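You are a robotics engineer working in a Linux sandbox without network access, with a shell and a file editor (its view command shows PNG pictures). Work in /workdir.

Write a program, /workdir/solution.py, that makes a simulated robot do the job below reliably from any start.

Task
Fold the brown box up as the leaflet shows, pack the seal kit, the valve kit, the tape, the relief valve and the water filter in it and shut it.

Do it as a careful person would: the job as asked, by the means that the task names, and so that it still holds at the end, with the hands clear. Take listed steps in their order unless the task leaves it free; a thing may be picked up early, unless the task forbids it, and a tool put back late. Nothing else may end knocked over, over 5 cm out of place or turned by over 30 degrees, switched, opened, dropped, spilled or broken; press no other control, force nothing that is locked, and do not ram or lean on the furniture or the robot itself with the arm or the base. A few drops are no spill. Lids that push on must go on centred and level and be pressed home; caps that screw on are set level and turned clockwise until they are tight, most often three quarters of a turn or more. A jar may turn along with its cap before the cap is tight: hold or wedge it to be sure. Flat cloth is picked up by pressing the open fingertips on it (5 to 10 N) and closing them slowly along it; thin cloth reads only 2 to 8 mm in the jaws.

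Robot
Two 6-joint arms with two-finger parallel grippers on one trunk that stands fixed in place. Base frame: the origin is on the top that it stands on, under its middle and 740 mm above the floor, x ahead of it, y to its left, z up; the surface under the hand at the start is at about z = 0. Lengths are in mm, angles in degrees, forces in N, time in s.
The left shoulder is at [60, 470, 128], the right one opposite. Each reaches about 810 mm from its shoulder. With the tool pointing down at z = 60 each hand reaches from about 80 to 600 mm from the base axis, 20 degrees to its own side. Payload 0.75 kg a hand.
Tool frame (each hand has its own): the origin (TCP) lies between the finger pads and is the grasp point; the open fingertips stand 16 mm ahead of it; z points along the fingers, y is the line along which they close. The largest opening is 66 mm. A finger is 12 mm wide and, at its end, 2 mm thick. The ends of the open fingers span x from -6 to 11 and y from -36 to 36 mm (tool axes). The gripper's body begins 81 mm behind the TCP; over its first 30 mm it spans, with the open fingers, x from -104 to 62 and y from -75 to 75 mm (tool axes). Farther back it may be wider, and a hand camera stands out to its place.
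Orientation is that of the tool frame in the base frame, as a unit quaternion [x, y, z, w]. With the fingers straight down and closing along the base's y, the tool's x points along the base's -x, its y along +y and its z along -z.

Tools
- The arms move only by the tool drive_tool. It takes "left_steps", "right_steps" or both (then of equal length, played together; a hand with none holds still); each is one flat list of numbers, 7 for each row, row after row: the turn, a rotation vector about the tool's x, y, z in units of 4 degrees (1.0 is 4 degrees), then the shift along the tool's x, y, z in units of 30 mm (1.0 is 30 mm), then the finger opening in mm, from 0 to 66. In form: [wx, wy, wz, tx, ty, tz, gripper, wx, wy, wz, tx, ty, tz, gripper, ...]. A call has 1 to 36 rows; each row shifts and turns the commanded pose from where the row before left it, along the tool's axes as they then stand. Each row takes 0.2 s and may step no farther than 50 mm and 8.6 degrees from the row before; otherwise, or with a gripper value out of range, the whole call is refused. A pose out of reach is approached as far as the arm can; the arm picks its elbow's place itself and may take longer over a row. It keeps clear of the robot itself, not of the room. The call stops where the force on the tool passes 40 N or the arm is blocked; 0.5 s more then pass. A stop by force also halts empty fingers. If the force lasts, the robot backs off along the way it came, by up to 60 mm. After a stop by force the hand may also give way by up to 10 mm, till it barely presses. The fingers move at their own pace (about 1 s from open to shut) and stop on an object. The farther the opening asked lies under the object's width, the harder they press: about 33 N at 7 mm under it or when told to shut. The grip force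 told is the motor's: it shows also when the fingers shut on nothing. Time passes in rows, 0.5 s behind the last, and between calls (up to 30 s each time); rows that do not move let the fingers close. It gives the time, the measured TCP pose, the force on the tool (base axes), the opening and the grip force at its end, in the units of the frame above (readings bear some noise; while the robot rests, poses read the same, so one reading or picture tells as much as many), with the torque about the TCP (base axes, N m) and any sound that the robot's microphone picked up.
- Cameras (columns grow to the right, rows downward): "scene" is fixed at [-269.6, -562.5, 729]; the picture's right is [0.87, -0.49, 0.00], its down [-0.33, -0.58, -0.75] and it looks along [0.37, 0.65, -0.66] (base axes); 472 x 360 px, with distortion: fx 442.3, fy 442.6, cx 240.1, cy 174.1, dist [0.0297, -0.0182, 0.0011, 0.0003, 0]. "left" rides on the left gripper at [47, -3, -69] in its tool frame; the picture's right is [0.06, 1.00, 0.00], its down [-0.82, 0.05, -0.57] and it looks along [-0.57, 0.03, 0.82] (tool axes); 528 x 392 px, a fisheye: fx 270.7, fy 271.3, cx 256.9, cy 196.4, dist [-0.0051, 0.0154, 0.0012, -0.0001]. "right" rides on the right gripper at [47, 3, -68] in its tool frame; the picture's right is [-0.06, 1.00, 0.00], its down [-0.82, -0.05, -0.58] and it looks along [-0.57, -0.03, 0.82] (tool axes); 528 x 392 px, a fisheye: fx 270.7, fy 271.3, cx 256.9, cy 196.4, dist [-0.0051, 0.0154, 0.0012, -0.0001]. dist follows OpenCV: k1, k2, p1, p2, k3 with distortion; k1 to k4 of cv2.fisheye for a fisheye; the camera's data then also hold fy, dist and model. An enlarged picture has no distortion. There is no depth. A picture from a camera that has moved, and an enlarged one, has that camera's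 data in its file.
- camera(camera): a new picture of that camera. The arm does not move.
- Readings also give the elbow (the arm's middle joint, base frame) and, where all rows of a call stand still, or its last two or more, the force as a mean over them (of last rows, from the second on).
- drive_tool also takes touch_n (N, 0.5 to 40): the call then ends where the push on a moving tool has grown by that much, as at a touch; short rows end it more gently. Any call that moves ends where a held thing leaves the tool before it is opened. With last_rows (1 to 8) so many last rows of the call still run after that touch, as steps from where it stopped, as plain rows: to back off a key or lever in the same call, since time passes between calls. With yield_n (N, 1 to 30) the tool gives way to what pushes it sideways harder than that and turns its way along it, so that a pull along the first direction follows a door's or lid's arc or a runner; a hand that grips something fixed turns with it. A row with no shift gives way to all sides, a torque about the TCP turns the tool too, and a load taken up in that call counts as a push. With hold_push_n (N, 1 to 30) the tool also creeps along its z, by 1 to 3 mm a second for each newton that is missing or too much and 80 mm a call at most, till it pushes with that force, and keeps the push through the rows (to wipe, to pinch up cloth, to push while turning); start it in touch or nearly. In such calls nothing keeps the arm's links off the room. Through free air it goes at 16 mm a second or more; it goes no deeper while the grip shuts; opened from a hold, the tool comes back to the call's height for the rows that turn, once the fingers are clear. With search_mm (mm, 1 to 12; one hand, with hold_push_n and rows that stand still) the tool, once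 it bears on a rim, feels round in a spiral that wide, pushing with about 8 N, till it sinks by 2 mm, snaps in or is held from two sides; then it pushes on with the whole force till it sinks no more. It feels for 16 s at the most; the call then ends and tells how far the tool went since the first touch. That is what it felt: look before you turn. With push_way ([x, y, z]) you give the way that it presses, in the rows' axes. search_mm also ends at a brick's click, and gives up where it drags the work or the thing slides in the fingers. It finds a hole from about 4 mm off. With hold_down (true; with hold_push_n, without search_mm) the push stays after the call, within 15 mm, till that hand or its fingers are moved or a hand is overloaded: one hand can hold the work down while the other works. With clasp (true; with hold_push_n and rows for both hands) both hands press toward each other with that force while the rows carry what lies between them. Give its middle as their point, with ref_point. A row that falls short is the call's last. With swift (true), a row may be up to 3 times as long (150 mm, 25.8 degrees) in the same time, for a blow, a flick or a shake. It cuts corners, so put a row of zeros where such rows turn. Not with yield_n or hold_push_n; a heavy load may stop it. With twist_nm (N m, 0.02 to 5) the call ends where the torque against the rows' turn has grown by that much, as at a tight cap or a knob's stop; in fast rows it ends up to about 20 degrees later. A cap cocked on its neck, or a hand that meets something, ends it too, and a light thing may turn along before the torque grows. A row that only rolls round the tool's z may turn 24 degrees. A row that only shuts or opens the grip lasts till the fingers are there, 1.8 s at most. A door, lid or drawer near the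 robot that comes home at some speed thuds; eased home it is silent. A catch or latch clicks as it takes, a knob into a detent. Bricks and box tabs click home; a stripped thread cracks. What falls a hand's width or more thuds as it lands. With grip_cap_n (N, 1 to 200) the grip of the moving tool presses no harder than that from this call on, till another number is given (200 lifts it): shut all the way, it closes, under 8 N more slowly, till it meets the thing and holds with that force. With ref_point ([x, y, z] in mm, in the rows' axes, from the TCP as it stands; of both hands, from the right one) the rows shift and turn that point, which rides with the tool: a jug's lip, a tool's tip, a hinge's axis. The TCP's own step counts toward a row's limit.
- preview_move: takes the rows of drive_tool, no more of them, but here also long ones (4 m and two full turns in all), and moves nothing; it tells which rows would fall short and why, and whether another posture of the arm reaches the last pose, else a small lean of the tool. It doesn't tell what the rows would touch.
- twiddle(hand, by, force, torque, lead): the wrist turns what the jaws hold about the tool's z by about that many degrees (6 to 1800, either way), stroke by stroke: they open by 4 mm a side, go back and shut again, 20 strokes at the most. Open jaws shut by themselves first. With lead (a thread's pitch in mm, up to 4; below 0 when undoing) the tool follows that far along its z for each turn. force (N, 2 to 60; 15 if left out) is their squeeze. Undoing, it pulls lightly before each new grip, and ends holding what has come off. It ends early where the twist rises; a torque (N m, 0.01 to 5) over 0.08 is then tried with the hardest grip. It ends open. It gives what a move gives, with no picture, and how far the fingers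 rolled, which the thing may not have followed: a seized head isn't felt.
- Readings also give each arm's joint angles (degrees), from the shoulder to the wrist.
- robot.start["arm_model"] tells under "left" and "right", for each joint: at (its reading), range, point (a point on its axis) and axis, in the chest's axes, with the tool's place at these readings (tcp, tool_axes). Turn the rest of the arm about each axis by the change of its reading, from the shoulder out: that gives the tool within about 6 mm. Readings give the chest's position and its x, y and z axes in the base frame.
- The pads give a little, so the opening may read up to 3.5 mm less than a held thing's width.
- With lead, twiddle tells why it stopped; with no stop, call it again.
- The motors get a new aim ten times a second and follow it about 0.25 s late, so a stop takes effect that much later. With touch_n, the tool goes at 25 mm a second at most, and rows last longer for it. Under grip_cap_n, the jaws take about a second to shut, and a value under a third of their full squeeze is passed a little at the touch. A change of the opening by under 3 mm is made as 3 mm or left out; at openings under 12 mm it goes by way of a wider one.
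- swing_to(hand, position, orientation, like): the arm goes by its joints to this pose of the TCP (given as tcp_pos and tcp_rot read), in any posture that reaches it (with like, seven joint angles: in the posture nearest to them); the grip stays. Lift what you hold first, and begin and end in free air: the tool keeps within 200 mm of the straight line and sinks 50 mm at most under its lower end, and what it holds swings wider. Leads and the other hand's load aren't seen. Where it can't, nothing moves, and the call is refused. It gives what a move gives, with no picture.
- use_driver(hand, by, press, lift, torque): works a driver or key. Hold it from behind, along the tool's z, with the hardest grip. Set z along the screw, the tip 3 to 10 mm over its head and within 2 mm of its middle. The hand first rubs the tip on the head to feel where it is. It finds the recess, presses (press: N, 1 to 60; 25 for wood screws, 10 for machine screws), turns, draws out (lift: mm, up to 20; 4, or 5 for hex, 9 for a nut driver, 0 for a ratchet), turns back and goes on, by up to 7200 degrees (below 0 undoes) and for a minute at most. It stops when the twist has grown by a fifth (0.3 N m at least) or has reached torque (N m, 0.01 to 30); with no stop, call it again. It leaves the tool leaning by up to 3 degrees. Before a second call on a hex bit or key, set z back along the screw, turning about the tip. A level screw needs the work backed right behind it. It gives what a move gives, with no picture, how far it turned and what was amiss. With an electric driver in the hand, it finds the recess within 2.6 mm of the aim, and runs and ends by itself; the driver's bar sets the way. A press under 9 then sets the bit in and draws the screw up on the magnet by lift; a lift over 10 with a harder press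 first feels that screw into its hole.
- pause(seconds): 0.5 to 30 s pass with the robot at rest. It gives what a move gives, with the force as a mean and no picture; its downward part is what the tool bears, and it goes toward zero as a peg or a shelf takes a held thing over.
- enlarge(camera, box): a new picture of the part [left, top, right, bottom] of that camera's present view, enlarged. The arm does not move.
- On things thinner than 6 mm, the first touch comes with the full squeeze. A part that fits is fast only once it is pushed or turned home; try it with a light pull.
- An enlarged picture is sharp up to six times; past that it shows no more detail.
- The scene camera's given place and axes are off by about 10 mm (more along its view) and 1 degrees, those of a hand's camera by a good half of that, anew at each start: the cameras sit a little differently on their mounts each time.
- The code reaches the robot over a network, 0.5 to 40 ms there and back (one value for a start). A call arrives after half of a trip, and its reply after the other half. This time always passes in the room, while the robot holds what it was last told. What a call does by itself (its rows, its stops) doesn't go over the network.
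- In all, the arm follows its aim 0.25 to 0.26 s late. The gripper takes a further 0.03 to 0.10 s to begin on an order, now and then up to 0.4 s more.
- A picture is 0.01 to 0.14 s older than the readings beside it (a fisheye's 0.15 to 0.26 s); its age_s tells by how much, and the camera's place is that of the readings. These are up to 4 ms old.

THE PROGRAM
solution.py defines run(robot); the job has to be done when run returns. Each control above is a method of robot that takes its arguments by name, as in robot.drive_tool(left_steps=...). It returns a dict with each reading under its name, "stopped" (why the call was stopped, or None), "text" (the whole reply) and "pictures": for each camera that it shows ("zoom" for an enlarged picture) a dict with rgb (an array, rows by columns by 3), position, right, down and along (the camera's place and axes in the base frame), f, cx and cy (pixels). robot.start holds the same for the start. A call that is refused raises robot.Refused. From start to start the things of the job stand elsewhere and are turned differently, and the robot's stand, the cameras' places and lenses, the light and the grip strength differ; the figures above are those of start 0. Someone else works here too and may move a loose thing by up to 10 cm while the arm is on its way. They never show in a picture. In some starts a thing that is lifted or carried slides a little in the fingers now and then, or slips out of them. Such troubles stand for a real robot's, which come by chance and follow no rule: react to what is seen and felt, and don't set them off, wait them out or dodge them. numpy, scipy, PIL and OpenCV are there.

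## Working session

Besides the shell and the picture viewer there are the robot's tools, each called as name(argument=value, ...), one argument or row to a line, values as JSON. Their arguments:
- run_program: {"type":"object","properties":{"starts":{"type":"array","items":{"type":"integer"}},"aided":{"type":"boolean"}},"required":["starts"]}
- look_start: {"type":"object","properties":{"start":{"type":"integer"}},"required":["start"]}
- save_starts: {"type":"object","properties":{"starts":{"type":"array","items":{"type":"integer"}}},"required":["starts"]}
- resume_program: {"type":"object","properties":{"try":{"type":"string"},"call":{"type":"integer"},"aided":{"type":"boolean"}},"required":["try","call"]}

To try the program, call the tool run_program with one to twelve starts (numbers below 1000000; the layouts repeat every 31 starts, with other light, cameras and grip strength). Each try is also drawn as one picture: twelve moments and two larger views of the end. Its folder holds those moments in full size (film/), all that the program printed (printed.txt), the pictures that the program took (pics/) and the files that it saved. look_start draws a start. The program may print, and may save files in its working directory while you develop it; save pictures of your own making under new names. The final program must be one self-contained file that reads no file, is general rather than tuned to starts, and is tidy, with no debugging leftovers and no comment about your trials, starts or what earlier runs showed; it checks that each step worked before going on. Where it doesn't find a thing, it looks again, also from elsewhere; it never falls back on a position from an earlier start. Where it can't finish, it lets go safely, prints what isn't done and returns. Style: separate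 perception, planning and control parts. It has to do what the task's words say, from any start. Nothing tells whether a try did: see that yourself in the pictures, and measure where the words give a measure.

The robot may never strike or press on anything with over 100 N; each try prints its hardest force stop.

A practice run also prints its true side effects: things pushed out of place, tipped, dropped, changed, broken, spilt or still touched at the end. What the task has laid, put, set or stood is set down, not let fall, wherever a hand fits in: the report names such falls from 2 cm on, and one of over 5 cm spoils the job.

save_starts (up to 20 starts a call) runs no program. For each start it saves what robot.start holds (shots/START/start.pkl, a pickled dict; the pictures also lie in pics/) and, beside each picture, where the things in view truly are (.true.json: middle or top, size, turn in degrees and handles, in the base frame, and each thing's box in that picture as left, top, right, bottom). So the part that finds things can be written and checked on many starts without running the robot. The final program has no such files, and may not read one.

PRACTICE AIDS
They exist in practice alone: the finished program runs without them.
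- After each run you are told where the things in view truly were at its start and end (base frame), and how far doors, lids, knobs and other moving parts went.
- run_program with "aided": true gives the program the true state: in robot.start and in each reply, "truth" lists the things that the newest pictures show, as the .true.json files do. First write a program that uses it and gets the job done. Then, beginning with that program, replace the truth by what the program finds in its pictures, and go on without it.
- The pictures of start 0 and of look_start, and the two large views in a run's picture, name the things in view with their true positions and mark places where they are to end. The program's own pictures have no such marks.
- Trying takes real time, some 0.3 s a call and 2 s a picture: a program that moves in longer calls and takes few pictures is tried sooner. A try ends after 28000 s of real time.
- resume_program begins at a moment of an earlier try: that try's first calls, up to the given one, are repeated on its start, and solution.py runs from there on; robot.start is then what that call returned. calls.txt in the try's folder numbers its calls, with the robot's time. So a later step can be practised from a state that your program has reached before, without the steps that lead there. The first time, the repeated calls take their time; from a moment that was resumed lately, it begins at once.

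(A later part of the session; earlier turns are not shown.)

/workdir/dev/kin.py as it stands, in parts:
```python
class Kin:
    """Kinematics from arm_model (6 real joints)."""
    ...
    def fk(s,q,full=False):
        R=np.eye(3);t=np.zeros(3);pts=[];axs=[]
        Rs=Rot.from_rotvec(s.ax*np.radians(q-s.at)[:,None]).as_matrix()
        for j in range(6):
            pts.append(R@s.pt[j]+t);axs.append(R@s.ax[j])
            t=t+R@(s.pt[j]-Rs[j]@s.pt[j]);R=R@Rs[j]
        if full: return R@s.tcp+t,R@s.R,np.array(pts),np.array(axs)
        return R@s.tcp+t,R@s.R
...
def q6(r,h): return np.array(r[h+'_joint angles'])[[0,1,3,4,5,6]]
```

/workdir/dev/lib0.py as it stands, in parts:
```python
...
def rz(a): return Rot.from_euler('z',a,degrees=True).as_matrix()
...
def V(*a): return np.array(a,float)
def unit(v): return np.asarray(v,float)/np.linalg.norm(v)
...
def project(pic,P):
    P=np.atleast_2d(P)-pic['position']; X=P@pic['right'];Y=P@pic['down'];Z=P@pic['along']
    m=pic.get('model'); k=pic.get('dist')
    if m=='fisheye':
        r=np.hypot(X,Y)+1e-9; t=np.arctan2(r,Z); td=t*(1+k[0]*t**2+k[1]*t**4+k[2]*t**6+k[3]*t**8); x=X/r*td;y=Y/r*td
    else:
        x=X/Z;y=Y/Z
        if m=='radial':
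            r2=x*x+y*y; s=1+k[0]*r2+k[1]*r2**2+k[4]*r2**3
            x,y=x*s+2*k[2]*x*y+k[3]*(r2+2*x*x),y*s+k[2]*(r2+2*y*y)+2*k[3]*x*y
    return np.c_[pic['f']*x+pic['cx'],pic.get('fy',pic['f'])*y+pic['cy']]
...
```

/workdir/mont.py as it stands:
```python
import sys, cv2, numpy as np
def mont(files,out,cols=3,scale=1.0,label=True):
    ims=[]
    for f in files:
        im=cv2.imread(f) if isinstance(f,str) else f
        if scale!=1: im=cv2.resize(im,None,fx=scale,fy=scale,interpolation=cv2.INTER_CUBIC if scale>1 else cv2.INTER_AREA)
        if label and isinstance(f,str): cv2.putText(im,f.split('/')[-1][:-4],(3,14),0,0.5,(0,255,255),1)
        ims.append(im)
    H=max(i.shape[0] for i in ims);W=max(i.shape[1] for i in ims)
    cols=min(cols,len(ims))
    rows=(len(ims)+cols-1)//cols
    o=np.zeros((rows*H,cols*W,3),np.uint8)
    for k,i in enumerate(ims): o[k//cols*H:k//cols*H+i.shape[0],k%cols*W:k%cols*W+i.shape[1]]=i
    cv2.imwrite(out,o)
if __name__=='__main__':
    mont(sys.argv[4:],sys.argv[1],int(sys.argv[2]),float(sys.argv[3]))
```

run_program(
  starts=[2,16],
  aided=true,
)

```text
start 2: the program ran to its end; ended at 166 s after 145 calls; force stops 0; side effects: none; picture: runs/007_start2/film.png
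truly, at the start (base frame, mm): brown box middle [186.0, -96.0, 2.0], turned -165.0 degrees; seal kit middle [210.0, 186.0, 22.0], turned 177.0 degrees; brown box inside top [186.0, -98.0, 3.0], turned -165.0 degrees; valve kit middle [212.0, 286.0, 22.0], turned -178.0 degrees; tape middle [110.0, 189.0, 21.0], turned 89.0 degrees; relief valve middle [107.0, 289.0, 23.0], turned 89.0 degrees; water filter middle [21.0, 241.0, 23.0], turned 179.0 degrees; brown box lid flap middle [265.0, -395.0, 2.0], turned to 0.0 degrees (shut 90.0, open 0.0); brown box left lid wing middle [359.0, -272.0, 2.0], turned to 0.0 degrees (shut 90.0, open 0.0); brown box lid middle [240.0, -300.0, 2.0], turned to -0.0 degrees (shut 90.0, open 0.0); brown box right lid wing middle [123.0, -335.0, 2.0], turned to 0.0 degrees (shut 90.0, open 0.0); brown box left back ear middle [342.0, -166.0, 2.0], turned to 0.0 degrees (shut 90.0, open 0.0); brown box back wall middle [214.0, -201.0, 2.0], turned to -0.0 degrees (shut 90.0, open 0.0); spares board middle [126.0, 239.0, 6.0], turned 89.0 degrees; brown box right back ear middle [85.0, -234.0, 2.0], turned to 0.0 degrees (shut 90.0, open 0.0)
truly, at the end (base frame, mm): brown box middle [186.0, -96.0, 2.0], turned -165.0 degrees; seal kit middle [210.0, 186.0, 22.0], turned 177.0 degrees; brown box inside top [186.0, -98.0, 3.0], turned -165.0 degrees; valve kit middle [212.0, 286.0, 22.0], turned -178.0 degrees; tape middle [110.0, 189.0, 21.0], turned 89.0 degrees; relief valve middle [107.0, 289.0, 23.0], turned 89.0 degrees; water filter middle [21.0, 241.0, 23.0], turned 179.0 degrees; brown box lid flap middle [265.0, -395.0, 2.0], turned to 0.0 degrees (shut 90.0, open 0.0); brown box left lid wing middle [359.0, -272.0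, 2.0], turned to 0.0 degrees (shut 90.0, open 0.0); brown box lid middle [240.0, -300.0, 2.0], turned to -0.0 degrees (shut 90.0, open 0.0); brown box right lid wing middle [123.0, -335.0, 2.0], turned to 0.0 degrees (shut 90.0, open 0.0); brown box left back ear middle [342.0, -166.0, 2.0], turned to 0.0 degrees (shut 90.0, open 0.0); brown box back wall middle [214.0, -201.0, 2.0], turned to -0.0 degrees (shut 90.0, open 0.0); spares board middle [126.0, 239.0, 6.0], turned 89.0 degrees; brown box right back ear middle [85.0, -234.0, 2.0], turned to 0.0 degrees (shut 90.0, open 0.0)
truly, parts that move: brown box lid flap turns from 90 (shut) to 0 (open) degrees: 0 at the start, 0 to 0 on the way, 0 at the end; brown box left lid wing turns from 90 (shut) to 0 (open) degrees: 0 at the start, 0 to 0 on the way, 0 at the end; brown box lid turns from 90 (shut) to 0 (open) degrees: -0 at the start, -0 to -0 on the way, -0 at the end; brown box right lid wing turns from 90 (shut) to 0 (open) degrees: 0 at the start, 0 to 0 on the way, 0 at the end; brown box left back ear turns from 90 (shut) to 0 (open) degrees: 0 at the start, 0 to 0 on the way, 0 at the end; brown box back wall turns from 90 (shut) to 0 (open) degrees: -0 at the start, -0 to -0 on the way, -0 at the end; brown box right back ear turns from 90 (shut) to 0 (open) degrees: 0 at the start, 0 to 0 on the way, 0 at the end; brown box left front ear turns from 90 (shut) to 0 (open) degrees: -0 at the start, -0 to -0 on the way, -0 at the end

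start 16: the program ran to its end; ended at 170 s after 145 calls; force stops 0; side effects: none; picture: runs/007_start16/film.png
truly, at the start (base frame, mm): brown box middle [192.0, -58.0, 2.0], turned 170.0 degrees; seal kit middle [236.0, 209.0, 22.0], turned 178.0 degrees; brown box inside top [192.0, -60.0, 3.0], turned 170.0 degrees; valve kit middle [236.0, 309.0, 22.0], turned -177.0 degrees; tape middle [136.0, 209.0, 21.0], turned 90.0 degrees; relief valve middle [131.0, 309.0, 23.0], turned 90.0 degrees; water filter middle [46.0, 259.0, 23.0], turned -180.0 degrees; brown box left lid wing middle [274.0, -292.0, 2.0], turned to 0.0 degrees (shut 90.0, open 0.0); brown box lid flap middle [136.0, -363.0, 2.0], turned to 0.0 degrees (shut 90.0, open 0.0); spares board middle [151.0, 259.0, 6.0], turned 90.0 degrees; brown box left back ear middle [304.0, -188.0, 2.0], turned to 0.0 degrees (shut 90.0, open 0.0); brown box lid middle [154.0, -266.0, 2.0], turned to 0.0 degrees (shut 90.0, open 0.0); brown box inner wall middle [222.0, 106.0, 2.0], turned to -0.0 degrees (shut 90.0, open 0.0); brown box wall top middle [217.0, 77.0, 2.0], turned to -0.0 degrees (shut 90.0, open 0.0); brown box back wall middle [173.0, -165.0, 2.0], turned to -0.0 degrees (shut 90.0, open 0.0); brown box front wall middle [212.0, 48.0, 2.0], turned to -0.0 degrees (shut 90.0, open 0.0)
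truly, at the end (base frame, mm): brown box middle [192.0, -58.0, 2.0], turned 170.0 degrees; seal kit middle [236.0, 209.0, 22.0], turned 178.0 degrees; brown box inside top [192.0, -60.0, 3.0], turned 170.0 degrees; valve kit middle [236.0, 309.0, 22.0], turned -177.0 degrees; tape middle [136.0, 209.0, 21.0], turned 90.0 degrees; relief valve middle [131.0, 309.0, 23.0], turned 90.0 degrees; water filter middle [46.0, 259.0, 23.0], turned -180.0 degrees; brown box left lid wing middle [274.0, -292.0, 2.0], turned to 0.0 degrees (shut 90.0, open 0.0); brown box lid flap middle [136.0, -363.0, 2.0], turned to 0.0 degrees (shut 90.0, open 0.0); spares board middle [151.0, 259.0, 6.0], turned 90.0 degrees; brown box left back ear middle [304.0, -188.0, 2.0], turned to 0.0 degrees (shut 90.0, open 0.0); brown box lid middle [154.0, -266.0, 2.0], turned to 0.0 degrees (shut 90.0, open 0.0); brown box inner wall middle [222.0, 106.0, 2.0], turned to -0.0 degrees (shut 90.0, open 0.0); brown box wall top middle [217.0, 77.0, 2.0], turned to -0.0 degrees (shut 90.0, open 0.0); brown box back wall middle [173.0, -165.0, 2.0], turned to -0.0 degrees (shut 90.0, open 0.0); brown box front wall middle [212.0, 48.0, 2.0], turned to -0.0 degrees (shut 90.0, open 0.0)
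truly, parts that move: brown box left lid wing turns from 90 (shut) to 0 (open) degrees: 0 at the start, 0 to 0 on the way, 0 at the end; brown box lid flap turns from 90 (shut) to 0 (open) degrees: 0 at the start, 0 to 0 on the way, 0 at the end; brown box left back ear turns from 90 (shut) to 0 (open) degrees: 0 at the start, 0 to 0 on the way, 0 at the end; brown box lid turns from 90 (shut) to 0 (open) degrees: 0 at the start, 0 to 0 on the way, 0 at the end; brown box inner wall turns from 90 (shut) to 0 (open) degrees: -0 at the start, -0 to -0 on the way, -0 at the end; brown box wall top turns from 90 (shut) to 0 (open) degrees: -0 at the start, -0 to -0 on the way, -0 at the end; brown box back wall turns from 90 (shut) to 0 (open) degrees: -0 at the start, -0 to -0 on the way, -0 at the end; brown box front wall turns from 90 (shut) to 0 (open) degrees: -0 at the start, -0 to -0 on the way, -0 at the end
```

```bash
cd /workdir; ls runs; for d in runs/007* runs/008*; do grep -c . $d/out.txt; grep -E '!|real' $d/out.txt | cut -c1-200; done; cut -c1-100 runs/007*/out.txt | head -12;  python3 mont.py view/a.png 3 1.2 $(ls runs/007*/pics/*zoom.png | tail -6)
```

```text
003_start17
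004_start0
005_start26
006_start26
007_start16
007_start2
45
real 351
45
real 341
 t5.3 l [237.8  30.2 188.2] err [ 4.1 -0.3 -2.7] [ 0.5 -0.4  0. ] F [-7.5 12.1 -3.4] g 65.9 box[192,
 t8.5 l [230.2 108.9 160.4] err [ 1.3 -0.7 -5. ] [ 0.9  0.1 -0.2] F [ 5.  -6.1  1.9] g 65.9 box[192,
 t11.2 l [295.4 114.7  80.7] err [ 1.6  3.5 -0.4] [ 0.5 -0.2  0.3] F [-4.4  6.5 -0.8] g 65.9 box[192
 t14.8 l [ 260.3 -104.6   72. ] err [ 0.3  3.4 -4.9] [ 1.  -0.2  0.1] F [-0.9  9.3  1.4] g 65.9 box[
 t17.9 l [237.3  79.4  74.3] err [ 0.3  0.  -9.5] [ 1.  -0.4 -0.2] F [ 0.8 -9.5 -2. ] g 65.9 box[192
 t20.7 l [200.1  28.9 163.6] err [-0.1  0.1 -3. ] [ 0.8 -0.6 -0.6] F [-2.2  5.  -0.4] g 65.9 box[192
 t24.4 l [ 211.  -129.7  148.3] err [ 1.9  0.8 -5.7] [ 0.8 -0.4  0.2] F [0.6 3.7 0.6] g 65.9 box[192
 t27.8 l [233.   89.8 136.8] err [ 1.6 -1.3 -7.7] [ 1.2 -0.  -0.4] F [ 2.7 -9.2  0.3] g 65.9 box[192
 t31.2 l [175.6  48.4  64.4] err [ 0.5  0.6 -8.2] [ 1.1 -0.4 -0.9] F [ 3.4 -7.7 -1.3] g 65.9 box[192
 t33.9 l [248.  -50.8 115.7] err [-1.8  2.1 -4.2] [ 1.  -0.7 -0.4] F [-5.   8.5 -1.3] g 65.9 box[192
 t40.1 l [201.7  17.3 153.7] err [ 2.4 -0.4 -9. ] [ 1.3 -0.1  0.5] F [ 1.2 -9.   0.6] g 65.9 box[192
 t46.4 l [ 150.3 -126.    78.6] err [  0.8   1.5 -19.4] [ 1.6 -0.4 -0.5] F [  6.6 -13.5  -0.7] g 65.grep: runs/008*/out.txt: No such file or directory
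grep: runs/008*/out.txt: No such file or directory
```

View /workdir/view/a.png

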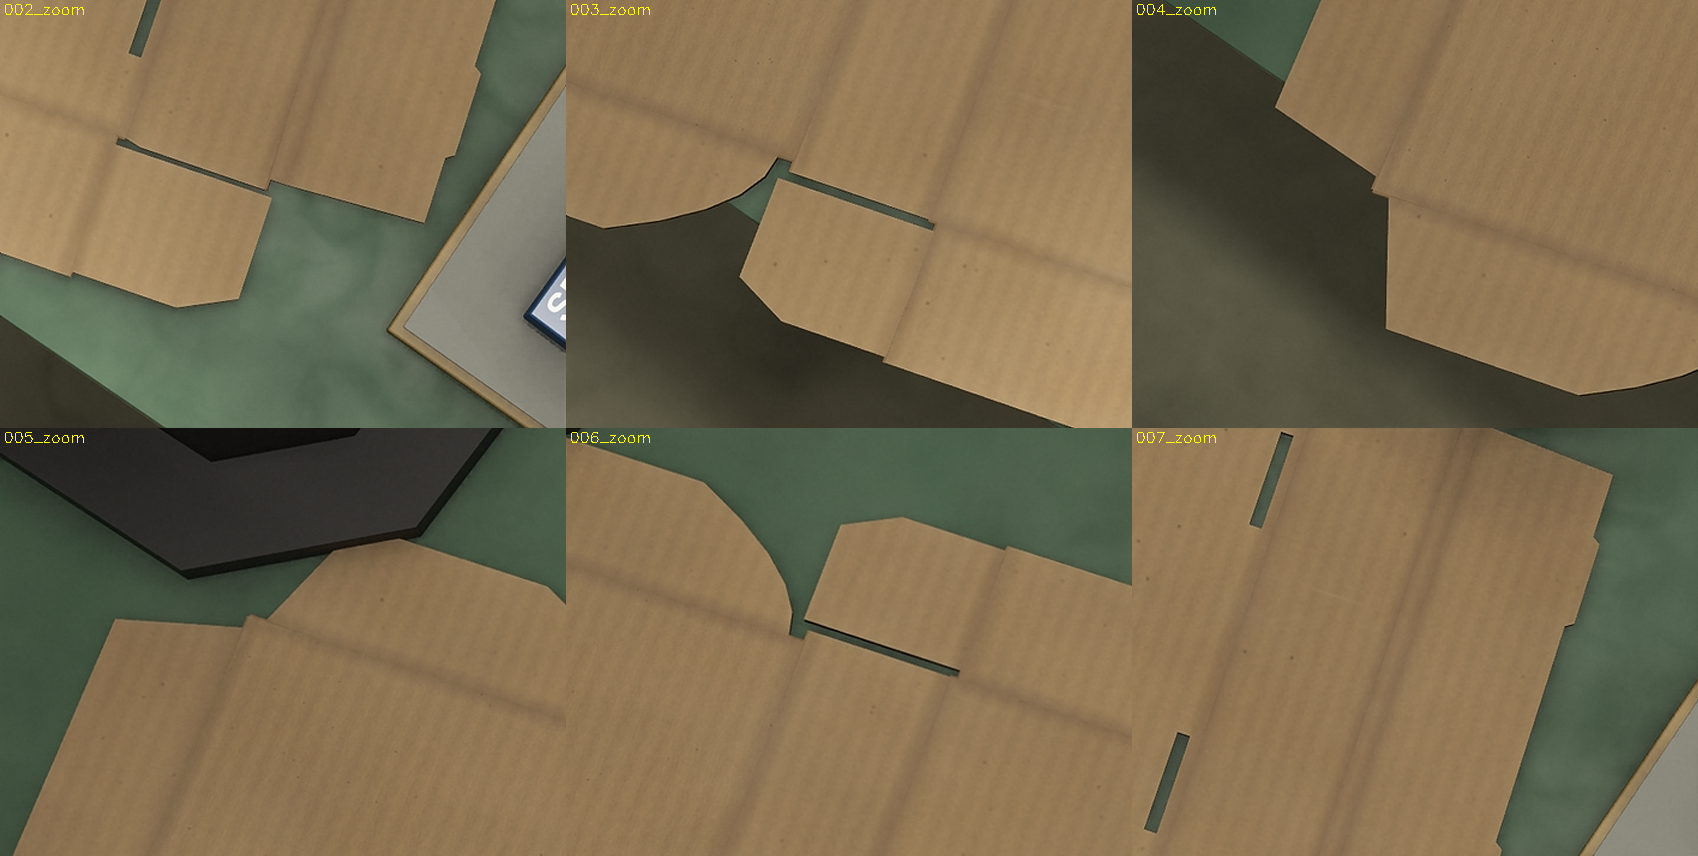

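```bash
cd /workdir; cat > dev/off.py <<'EOF'
import builtins
exec(open('/workdir/dev/lib0.py').read()); exec(open('/workdir/dev/kin.py').read())
print=builtins.print
EOF
cat > /tmp/a.py <<'EOF'
exec(open('/workdir/dev/off.py').read())
log,pics=pickle.load(open('runs/007_start2/log.pkl','rb'))
c=V(186,-96,0);B=rz(-165.2)
s=3
xs=np.arange(-190,190,1/s);ys=np.arange(-220,360,1/s)
Y,X=np.meshgrid(ys,xs);P=np.c_[X.ravel(),Y.ravel(),np.full(X.size,3.)]@B.T+c
out=np.zeros(X.shape+(3,),np.uint8)
for n,p,*_ in pics[:7]:
    uv=project(p,P).reshape(X.shape+(2,)).astype(np.float32)
    im=cv2.remap(p['rgb'],uv[...,0],uv[...,1],cv2.INTER_CUBIC)
    m=(uv[...,0]>2)&(uv[...,0]<469)&(uv[...,1]>2)&(uv[...,1]<354); out[m]=im[m]
cv2.imwrite('view/a.png',out[...,::-1])
f=out.astype(float); m=((f[...,0]-f[...,1])>4)&(f[...,0]>90)
n,l,st,_=cv2.connectedComponentsWithStats(m.astype(np.uint8)); k=1+st[1:,4].argmax()
cs,_=cv2.findContours((l==k).astype(np.uint8),cv2.RETR_LIST,cv2.CHAIN_APPROX_NONE)
for cc in cs:
    if len(cc)>100:
        a=cv2.approxPolyDP(cc,2.0,True)[:,0]; print([(round(float(xs[v]),1),round(float(ys[u]),1)) for u,v in a])
EOF
python3 /tmp/a.py
```

```text
[(43.0, -73.3), (43.7, -69.0), (79.7, -69.3), (79.3, -74.0)]
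[(-73.0, -73.3), (-72.7, -68.7), (-36.3, -69.3), (-36.7, -73.7)]
[(-96.3, -187.0), (-72.7, -187.0), (-69.0, -190.3), (-40.0, -190.3), (-37.7, -187.3), (44.0, -187.3), (46.0, -190.3), (76.7, -190.3), (79.3, -187.3), (102.3, -187.3), (105.7, -144.3), (105.3, -132.7), (107.3, -129.0), (110.3, -117.7), (109.7, -107.0), (110.7, -84.3), (109.0, -77.7), (109.3, -75.3), (111.3, -74.7), (112.7, -76.3), (112.7, -112.7), (120.3, -102.0), (126.3, -96.3), (133.3, -91.7), (143.3, -87.3), (154.0, -86.0), (158.7, -84.3), (159.3, -75.3), (160.7, -74.7), (161.3, -72.0), (161.7, 3.0), (161.0, 80.3), (159.3, 81.0), (159.3, 119.7), (149.7, 139.0), (113.0, 139.3), (112.3, 81.0), (110.0, 80.7), (108.7, 83.7), (109.0, 136.0), (105.0, 137.0), (105.7, 142.7), (113.7, 144.3), (122.0, 149.7), (131.3, 159.7), (140.3, 173.7), (149.0, 191.0), (149.0, 247.7), (137.3, 267.7), (106.0, 280.3), (105.7, 286.3), (104.3, 287.7), (100.0, 288.0), (88.3, 331.3), (-2.7, 331.7), (-12.0, 332.7), (-40.3, 331.7), (-80.0, 332.0), (-91.7, 289.3), (-92.7, 288.0), (-95.7, 288.3), (-97.7, 287.3), (-97.7, 281.3), (-141.3, 263.7), (-141.3, 191.3), (-132.7, 174.0), (-122.7, 159.0), (-114.3, 150.0), (-106.3, 144.7), (-98.3, 143.0), (-97.7, 137.3), (-101.7, 136.3), (-101.3, 86.3), (-103.0, 80.7), (-105.0, 81.3), (-105.3, 139.7), (-142.0, 139.7), (-152.0, 120.3), (-152.0, 81.7), (-154.0, 81.0), (-154.3, -75.0), (-152.3, -75.7), (-152.3, -114.0), (-142.7, -133.3), (-105.7, -133.3), (-105.3, -75.3), (-102.7, -75.3), (-102.0, -78.7), (-103.3, -83.0), (-103.7, -130.7), (-99.3, -131.0)]
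```

View /workdir/view/a.png

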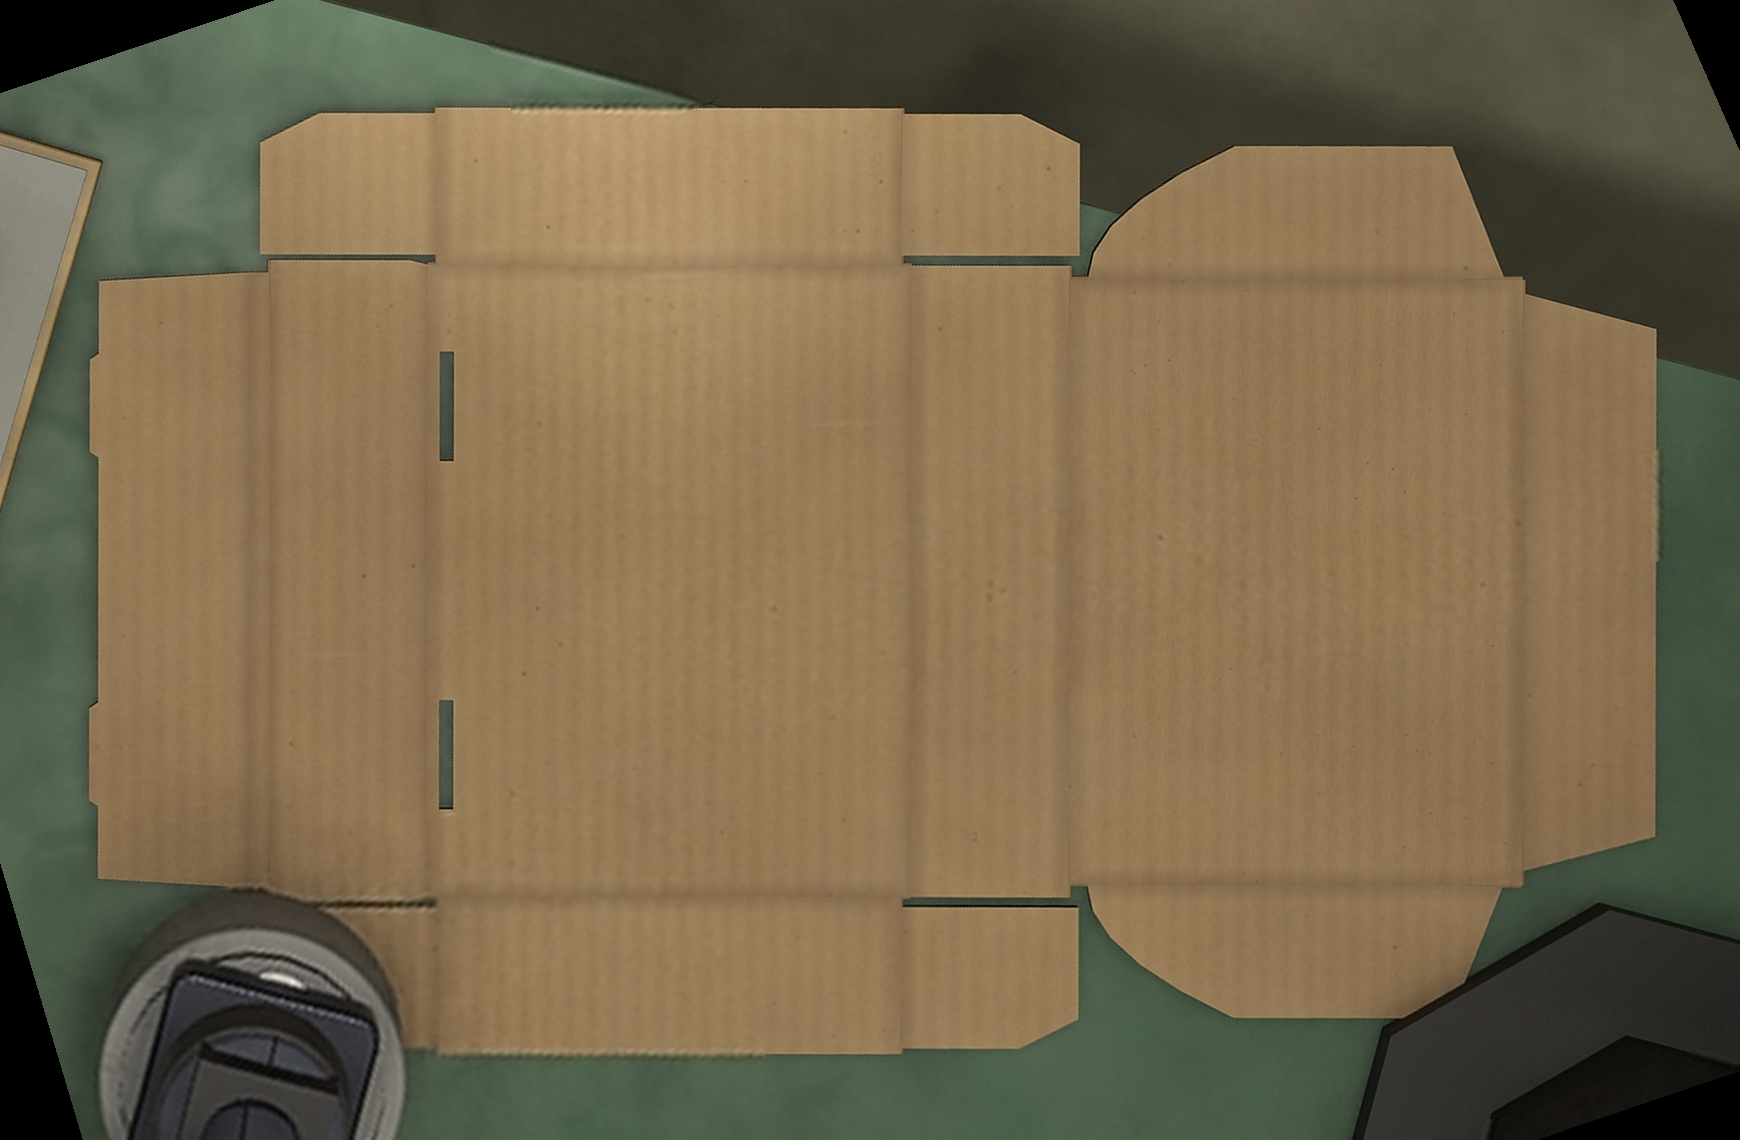

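```bash
cd /workdir
cat > dev/fit0.py <<'EOF'
from scipy.optimize import least_squares
from scipy.ndimage import map_coordinates, gaussian_filter
HALF=[(0,-192.1),(41.5,-192.1),(44,-195.1),(73.5,-195.1),(76.5,-192.1),(100.3,-192.1),(103.4,-141.5),(103.5,-134.6),None,(110,-137.7),(147.5,-137.7),(157.5,-118.3),(157.5,-78.6),(159.5,-78.6),(159.5,78.6),(157.5,78.6),(157.5,118.3),(147.5,137.7),(110,137.7),None,(111,143),(119.3,148.3),(128.3,158),(137.8,172.5),(146.6,190),(146.6,263.3),(102.5,280.6),(102.4,287.7),(96.5,287.7),(85,332),(0,332),None,(40.3,-77.3),(40.3,-72.7),(77.2,-72.7),(77.2,-77.3),(40.3,-77.3)]
def outline(step=4):
    P=[];N=[];I=[]
    for s in (1,-1):
        for k,(a,b) in enumerate(zip(HALF,HALF[1:])):
            if a is None or b is None: continue
            a=V(*a);b=V(*b);L=np.linalg.norm(b-a)
            if L<6: continue
            d=(b-a)/L;n=max(1,int((L-3)/step))
            for t in (np.arange(n)+.5)/n:
                p=a+d*(1.5+t*(L-3));P.append([s*p[0],p[1],3]);N.append([s*d[1],-d[0],0]);I.append(k)
    return np.array(P),np.array(N),np.array(I)
def moved(pic,x):
    R=Rot.from_rotvec(np.radians(x[3:])).as_matrix(); q=dict(pic); q['position']=pic['position']+x[:3]
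    for k in ('right','down','along'): q[k]=R@pic[k]
    return q
def edges(pic,img,P,N,rad):
    u=project(pic,P); T=np.cross(N,[0,0,1.]); t=project(pic,P+T*.5)-u; n=np.c_[t[:,1],-t[:,0]]; n/=np.linalg.norm(n,axis=1)[:,None]
    n*=np.sign(((project(pic,P+N*.5)-u)*n).sum(1))[:,None]
    s=np.arange(-rad-4,rad+4.01,.5); pts=u[:,None]+s[None,:,None]*n[:,None]
    H,W=img.shape[:2]
    ok=(u[:,0]>6)&(u[:,0]<W-7)&(u[:,1]>6)&(u[:,1]<H-7)&((P-pic['position'])@pic['along']>10)
    pr=cv2.remap(img,pts[...,0].astype(np.float32),pts[...,1].astype(np.float32),cv2.INTER_LINEAR)
    r,g,bl=pr[...,0],pr[...,1],pr[...,2]
    br=(r-g)/(r+g+10); brown=(br>.05)&(r>60)&((g-bl)>.1*g); green=(br<-.06)
    d=r[:,7:-9]-r[:,9:-7]
    sc=d*(brown[:,2:-14]&green[:,14:-2])
    k=sc.argmax(1); i=np.arange(len(k)); ok&=(sc[i,k]>5)&(k>0)&(k<sc.shape[1]-1); k=np.clip(k,1,sc.shape[1]-2)
    a,b_,c=d[i,k-1],d[i,k],d[i,k+1]; off=s[8:-8][k]+.5*np.clip(.5*(a-c)/(a-2*b_+c-1e-6),-1,1)
    return ok,u+n*off[:,None],n
def fitcam(pic,P,N,x0=None):
    img=cv2.GaussianBlur(pic['rgb'].astype(np.float32),(0,0),.7); x=np.zeros(6) if x0 is None else x0
    for rad in ((40,30,20,10,5,3) if x0 is None else (8,4,3)):
        ok,m,n=edges(moved(pic,x),img,P,N,rad)
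        f=lambda x: np.r_[((project(moved(pic,x),P[ok])-m[ok])*n[ok]).sum(1),x[:3]/10*rad/10,x[3:]/3*rad/10]
        r=least_squares(f,x,loss='cauchy',f_scale=rad/6); x=r.x
    res=r.fun[:-6]; good=np.abs(res)<1.2
    return x,res,(P[ok][good],m[ok][good],n[ok][good],np.where(ok)[0][good]),np.sqrt(np.diag(np.linalg.inv(r.jac.T@r.jac)))
EOF
cat > /tmp/a.py <<'EOF'
exec(open('/workdir/dev/off.py').read()); exec(open('/workdir/dev/fit0.py').read())
from mont import mont
def truepose(T):
    C={'brown box':(0,0),'lid':(0,211.1),'lid flap':(0,309.8),'back wall':(0,108),'front wall':(0,-108),'wall top':(0,-138),'right side':(133,0),'left side':(-133,0),'right lid wing':(122.1,214.7),'left lid wing':(-122.1,214.7),'right back ear':(133,107.7),'left back ear':(-133,107.7)}
    a=np.array([C[k] for k in C if k in T]);b=np.array([T[k]['centre'][:2] for k in C if k in T]); am,bm=a.mean(0),b.mean(0)
    H=(a-am).T@(b-bm); yaw=np.degrees(np.arctan2(H[0,1]-H[1,0],H[0,0]+H[1,1])); B=rz(yaw); return V(*(bm-B[:2,:2]@am),0),B
D={};ims=[]
for run in ('007_start2','007_start16'):
    log,pics=pickle.load(open(f'runs/{run}/log.pkl','rb'))
    c,B=truepose(pics[-1][3]); P,N,I=outline(); P=P@B.T+c;N=N@B.T
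    for n,p,r,*_ in pics[7:]:
        x,res,obs,sd=fitcam(p,P,N)
        D.setdefault((run,n),[]).append((p,r,x,obs,sd,P,N))
        if run.endswith('t2') and len(D[run,n])<9: print(n,x,len(res),round(np.median(np.abs(res)),2),sd[:3],q6(r,n))
        im=p['rgb'][...,::-1].copy()
        for u in project(moved(p,x),P): cv2.circle(im,(int(round(u[0])),int(round(u[1]))),1,(0,0,255),-1)
        ims.append(im)
pickle.dump(D,open('/tmp/D.pkl','wb')); mont(ims[::8][:9],'view/a.png',3,.9)
EOF
PYTHONPATH=. python3 /tmp/a.py
```

```text
Traceback (most recent call last):
  File "/tmp/a.py", line 1, in <module>
    exec(open('/workdir/dev/off.py').read()); exec(open('/workdir/dev/fit0.py').read())
    ~~~~^^^^^^^^^^^^^^^^^^^^^^^^^^^^^^^^^^^^
  File "<string>", line 2, in <module>
  File "<string>", line 1, in <module>
ModuleNotFoundError: No module named 'cv2'
```

View /workdir/view/a.png

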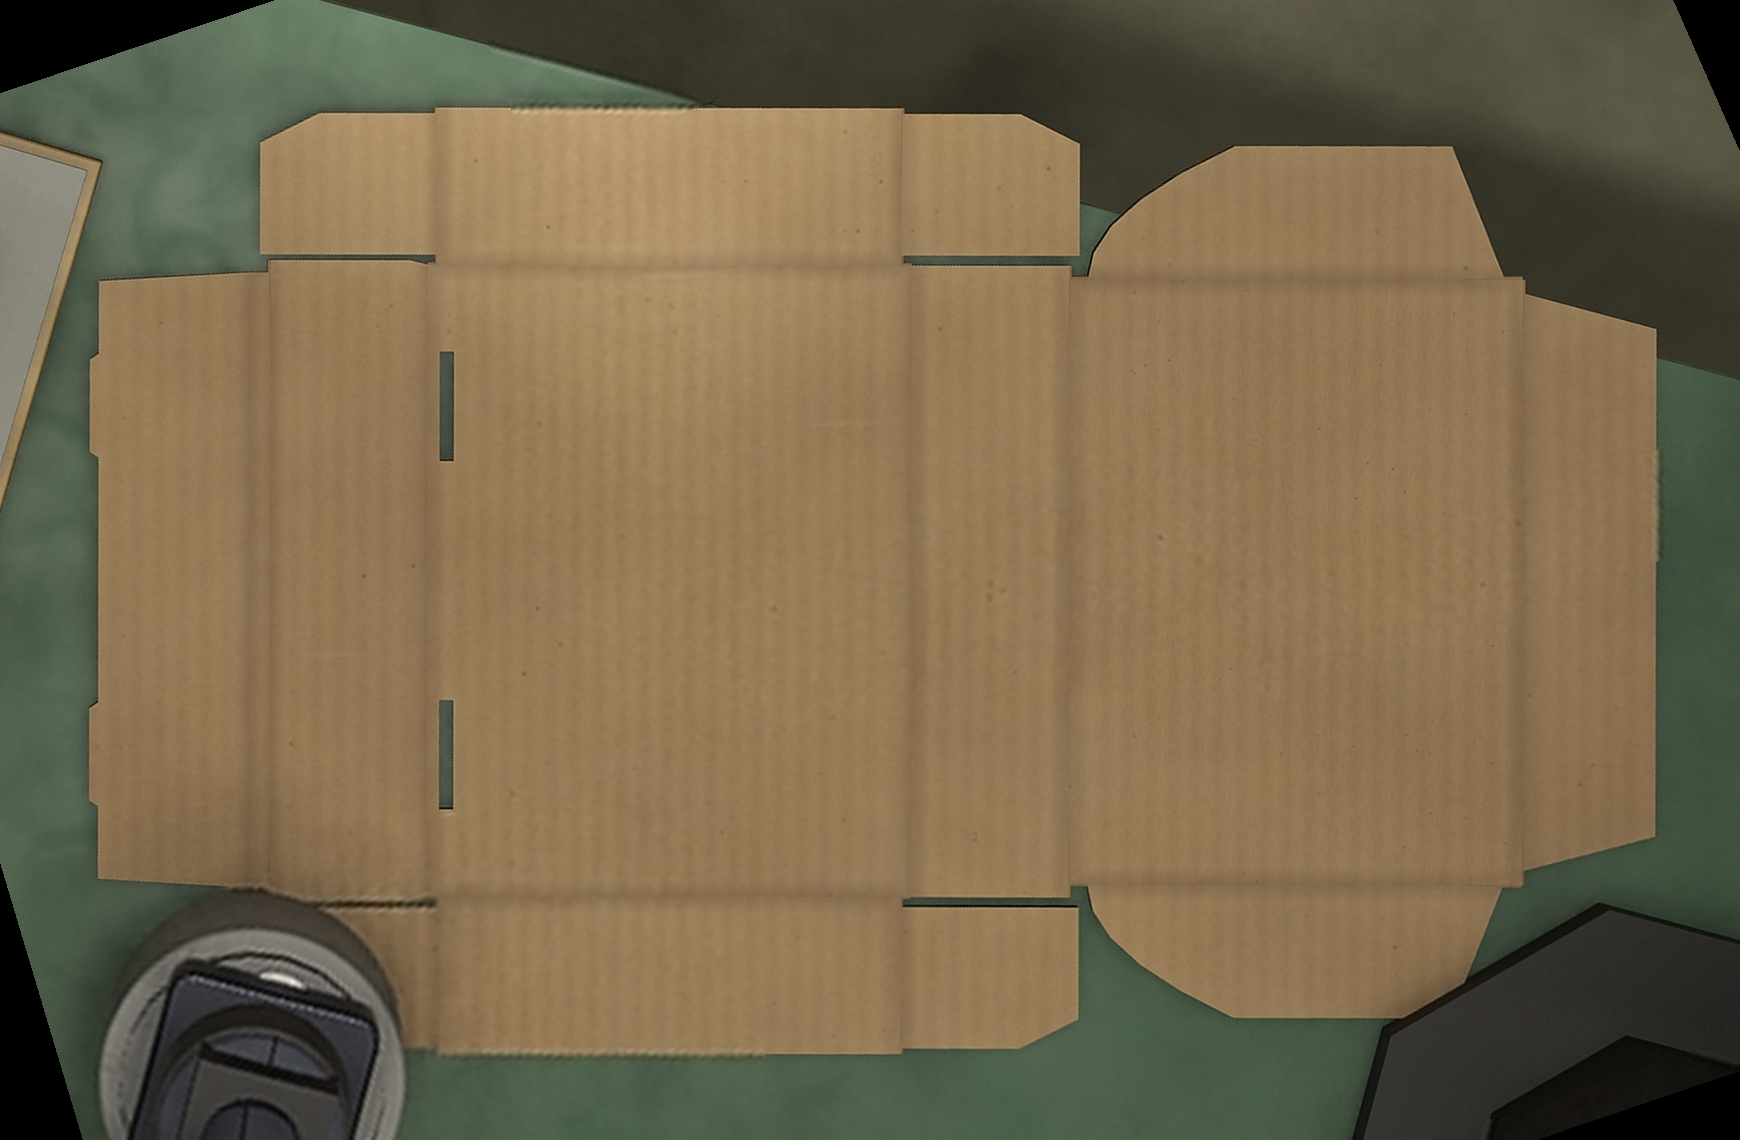

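```bash
cd /workdir; echo "import sys; sys.path.insert(0,'/workdir')" >> dev/off.py; python3 /tmp/a.py
```

```text
left [-0.2 -0.1 -5.5  2.9 -4.  -3.6] 160 0.09 [0.9 0.3 0.9] [ 52.    5.9  99.   25.6  74.7 -15.4]
left [ 2.4 -3.  -0.9  2.8 -3.4 -3.9] 93 0.08 [1.1 0.8 0.8] [ 52.6  26.2  83.    8.   83.8 -42.8]
left [ 1.  -8.4  7.3  2.1 -4.7 -2.8] 143 0.13 [1.4 1.1 2.6] [ 70.7  10.7  89.7 -33.8  61.7 -31.6]
left [ -7.  -11.7   6.5   0.8  -4.7  -3.4] 55 0.08 [9.8 3.  8.3] [ 83.4  41.7  71.2 -57.5  54.9 -19. ]
left [-2.3 -2.6 -1.8  1.5 -4.4 -2.3] 127 0.12 [1.8 0.8 0.7] [ 71.2  37.2  50.9   3.  110.9 -20.8]
left [-3.1 -0.6 -8.8  2.1 -4.4 -3.4] 141 0.1 [1.6 0.7 0.9] [62.4  9.8 94.3 34.6 68.8  5.6]
left [-4.9 -0.   5.3  0.7 -4.4 -0.7] 92 0.09 [2.4 1.3 1.3] [ 84.5  59.8  12.7 -28.5  95.  -65.1]
left [ 0.5 -1.7 -0.4  1.6 -4.2 -3.2] 105 0.08 [1.3 1.3 0.8] [ 68.4  24.6  75.2  -6.1  97.6 -15.2]
right [ 2.   5.   9.1 -1.5 -1.1 -0.7] 34 0.1 [3.2 5.7 4.2] [ 67.    8.1 115.7 -32.3  45.4 -74.7]
right [ 2.4  4.6  6.5 -0.9 -2.1 -1.3] 82 0.08 [1.4 1.2 2.5] [ 64.4  36.2  63.9 -30.4 102.4 -96.6]
right [ 6.8  1.5  5.7 -1.7 -0.8 -0.9] 106 0.09 [1.9 1.2 0.9] [ 52.    1.  112.7  -9.8  76.4 -85.9]
right [ 5.1  3.2  7.7 -0.7 -1.8 -0.8] 79 0.1 [1.4 1.5 0.7] [ 67.1  -5.8 127.4 -29.6  75.5 -75.4]
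right [ 5.1  2.7  7.9 -0.7 -2.3 -1. ] 124 0.09 [3.1 2.4 1. ] [ 75.7  -6.9 110.5 -23.4 107.2 -67.5]
right [ 3.3 -4.9  4.6 -2.   0.4 -0.3] 131 0.09 [1.5 0.5 0.5] [ 32.  -10.4 132.8  16.5  61.6 -37.1]
right [-0.6 -2.1  1.9 -2.8 -0.3  0.1] 113 0.12 [0.9 0.6 0.4] [55.5 25.3 89.4 32.6 82.4 75.1]
right [-2.1 -1.7 -0.2 -1.4 -1.4 -1. ] 60 0.12 [1.1 1.2 0.7] [ 76.   -0.3 118.3 -14.1  55.9 115.2]
```

```bash
cd /workdir; cat > /tmp/b.py <<'EOF'
exec(open('/workdir/dev/off.py').read()); exec(open('/workdir/dev/fit0.py').read())
np.set_printoptions(precision=2)
D=pickle.load(open('/tmp/D.pkl','rb'))
def grav(K,q):
    p,R,pts,axs=K.fk(q,True)
    ms=[(0.8,pts[1]*.3+pts[2]*.7,1),(0.35,pts[2]*.5+pts[3]*.5,2),(0.4,pts[3]*.5+pts[4]*.5,3),(0.15,pts[4]*.6+pts[5]*.4,4),(0.85,pts[5]+R@V(-20,0,0),5)]
    return np.array([sum(axs[j]@np.cross((c-pts[j])/1000,[0,0,-9.81*m]) for m,c,k in ms if k>=j) for j in range(6)])
for (run,h),L in D.items():
    st=pickle.load(open(f'shots/{run.split("start")[1]}/start.pkl','rb')); K=Kin(st['arm_model'][h])
    L=[l for l in L if l[4][:3].max()<5]
    # reading consistency
    e=np.array([np.r_[K.fk(q6(l[1],h))[0]-l[1][h+'_tcp_pos']] for l in L]); 
    cm=np.array([Rot.from_quat(l[1][h+'_tcp_rot']).as_matrix().T@(l[0]['position']-l[1][h+'_tcp_pos']) for l in L])
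    print(run,h,len(L),'fk-read',e.mean(0),e.std(0),'cam',cm.mean(0),cm.std(0))
    G=[grav(K,q6(l[1],h)) for l in L]
    FK=[K.fk(q6(l[1],h),True) for l in L]
    def basis(i,mode):
        p,R,pts,axs=FK[i]; c=L[i][0]['position']; k=np.pi/180
        J=np.r_[np.cross(axs,c-pts).T*k,axs.T]
        cols=[J[:,:5],np.r_[R,0*R],np.r_[0*R,R]]
        if 's' in mode: cols.append((J*G[i])[:,1:5])
        if 'b' in mode: cols.append((J*np.tanh(G[i]/.1))[:,3:6])
        if 'g' in mode: cols.append(J*(q6(L[i][1],h)-K.at)/100)
        if 'l' in mode: cols.append(np.r_[np.c_[unit(pts[2]-pts[1]),unit(pts[4]-pts[2]),np.eye(3)],np.zeros((3,5))])
        if 'l' in mode: cols.append(np.r_[np.cross(np.eye(3)[:2],c-pts[0]).T*k,np.eye(3)[:,:2]])
        return np.hstack(cols)
    Js=[]
    for p,r,x,(P,m,n,_),*_ in L:
        f=lambda x:((project(moved(p,x),P)-m)*n).sum(1); f0=f(x); J=np.array([(f(x+1e-3*e)-f0)/1e-3 for e in np.eye(6)]).T
        C=np.linalg.inv(J.T@J)*.5**2+np.diag([.3]*3+[.07]*3)**2; Js.append(np.linalg.cholesky(np.linalg.inv(C)).T)
    for mode in ('','s','sb','sg','sl','sbgl'):
        A=np.vstack([Js[i]@basis(i,mode) for i in range(len(L))]); y=np.hstack([Js[i]@L[i][2] for i in range(len(L))])
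        w=np.linalg.solve(A.T@A+np.eye(A.shape[1])*.02,A.T@y)
        r=np.array([L[i][2]-basis(i,mode)@w for i in range(len(L))])
        print('  ',mode.ljust(5),round(np.std(A@w-y),2),np.sqrt(np.median(r**2,0))*1.48, w if mode in('sb',) else '')
EOF
python3 /tmp/b.py
```

```text
007_start2 left 20 fk-read [-0.04 -0.05 -0.01] [0.23 0.14 0.24] cam [ 46.29  -3.13 -68.22] [0.34 0.4  0.36]
         1.32 [0.87 0.98 0.66 0.13 0.13 0.08] 
   s     1.25 [0.85 0.99 0.61 0.13 0.23 0.05] 
   sb    1.2 [0.71 0.76 0.64 0.12 0.16 0.1 ] [ 1.57  0.78 -1.15 -4.57  0.49  0.16  0.75  2.62 -0.31  0.05  0.79 -0.03  0.05  0.06 -0.2  -0.04  0.05  0.18]
   sg    1.12 [0.83 0.74 0.6  0.13 0.17 0.1 ] 
   sl    0.9 [0.82 0.74 0.57 0.09 0.13 0.06] 
   sbgl  0.81 [0.74 0.53 0.66 0.07 0.17 0.06] 
007_start2 right 21 fk-read [-0.04 -0.09 -0.01] [0.17 0.22 0.24] cam [ 46.8    2.41 -67.81] [0.34 0.26 0.17]
         1.31 [1.06 1.17 0.62 0.1  0.17 0.12] 
   s     1.2 [1.08 1.24 0.48 0.12 0.15 0.07] 
   sb    1.18 [1.04 1.22 0.49 0.11 0.17 0.08] [ 0.19  0.82 -1.01 -1.62  1.01  3.1  -1.36 -4.44  0.3  -0.18  1.7  -0.02  0.13 -0.   -0.18 -0.09 -0.03  0.06]
   sg    1.1 [0.98 1.25 0.48 0.12 0.16 0.07] 
   sl    0.58 [0.66 0.54 0.29 0.08 0.13 0.05] 
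   sbgl  0.55 [0.48 0.47 0.35 0.07 0.13 0.05] 
007_start16 left 22 fk-read [-0.04 -0.01 -0.15] [0.29 0.2  0.34] cam [ 46.82  -3.41 -68.12] [0.68 0.49 0.45]
         2.12 [2.05 0.95 0.59 0.22 0.37 0.13] 
   s     1.94 [1.95 1.06 0.42 0.26 0.33 0.16] 
   sb    1.92 [1.95 1.04 0.37 0.22 0.3  0.15] [-0.25  1.28 -1.06 -1.36  1.87 -0.44  0.39 -2.84 -0.58 -0.    2.39 -0.05  0.05 -0.57 -0.84  0.06  0.13  0.07]
   sg    1.87 [1.78 0.87 0.46 0.23 0.32 0.15] 
   sl    0.7 [0.34 0.31 0.3  0.05 0.08 0.05] 
   sbgl  0.67 [0.38 0.32 0.32 0.05 0.07 0.04] 
007_start16 right 0 fk-read nan nan cam nan nan/tmp/b.py:14: RuntimeWarning: Mean of empty slice.
  print(run,h,len(L),'fk-read',e.mean(0),e.std(0),'cam',cm.mean(0),cm.std(0))
numpy/_core/_methods.py:144: RuntimeWarning: invalid value encountered in scalar divide
  ret = ret.dtype.type(ret / rcount)
numpy/_core/_methods.py:222: RuntimeWarning: Degrees of freedom <= 0 for slice
  ret = _var(a, axis=axis, dtype=dtype, out=out, ddof=ddof,
numpy/_core/_methods.py:180: RuntimeWarning: invalid value encountered in divide
  arrmean = um.true_divide(arrmean, div, out=arrmean,
numpy/_core/_methods.py:214: RuntimeWarning: invalid value encountered in scalar divide
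  ret = ret.dtype.type(ret / rcount)
Traceback (most recent call last):
  File "/tmp/b.py", line 32, in <module>
    A=np.vstack([Js[i]@basis(i,mode) for i in range(len(L))]); y=np.hstack([Js[i]@L[i][2] for i in range(len(L))])
ValueError: need at least one array to concatenate
```

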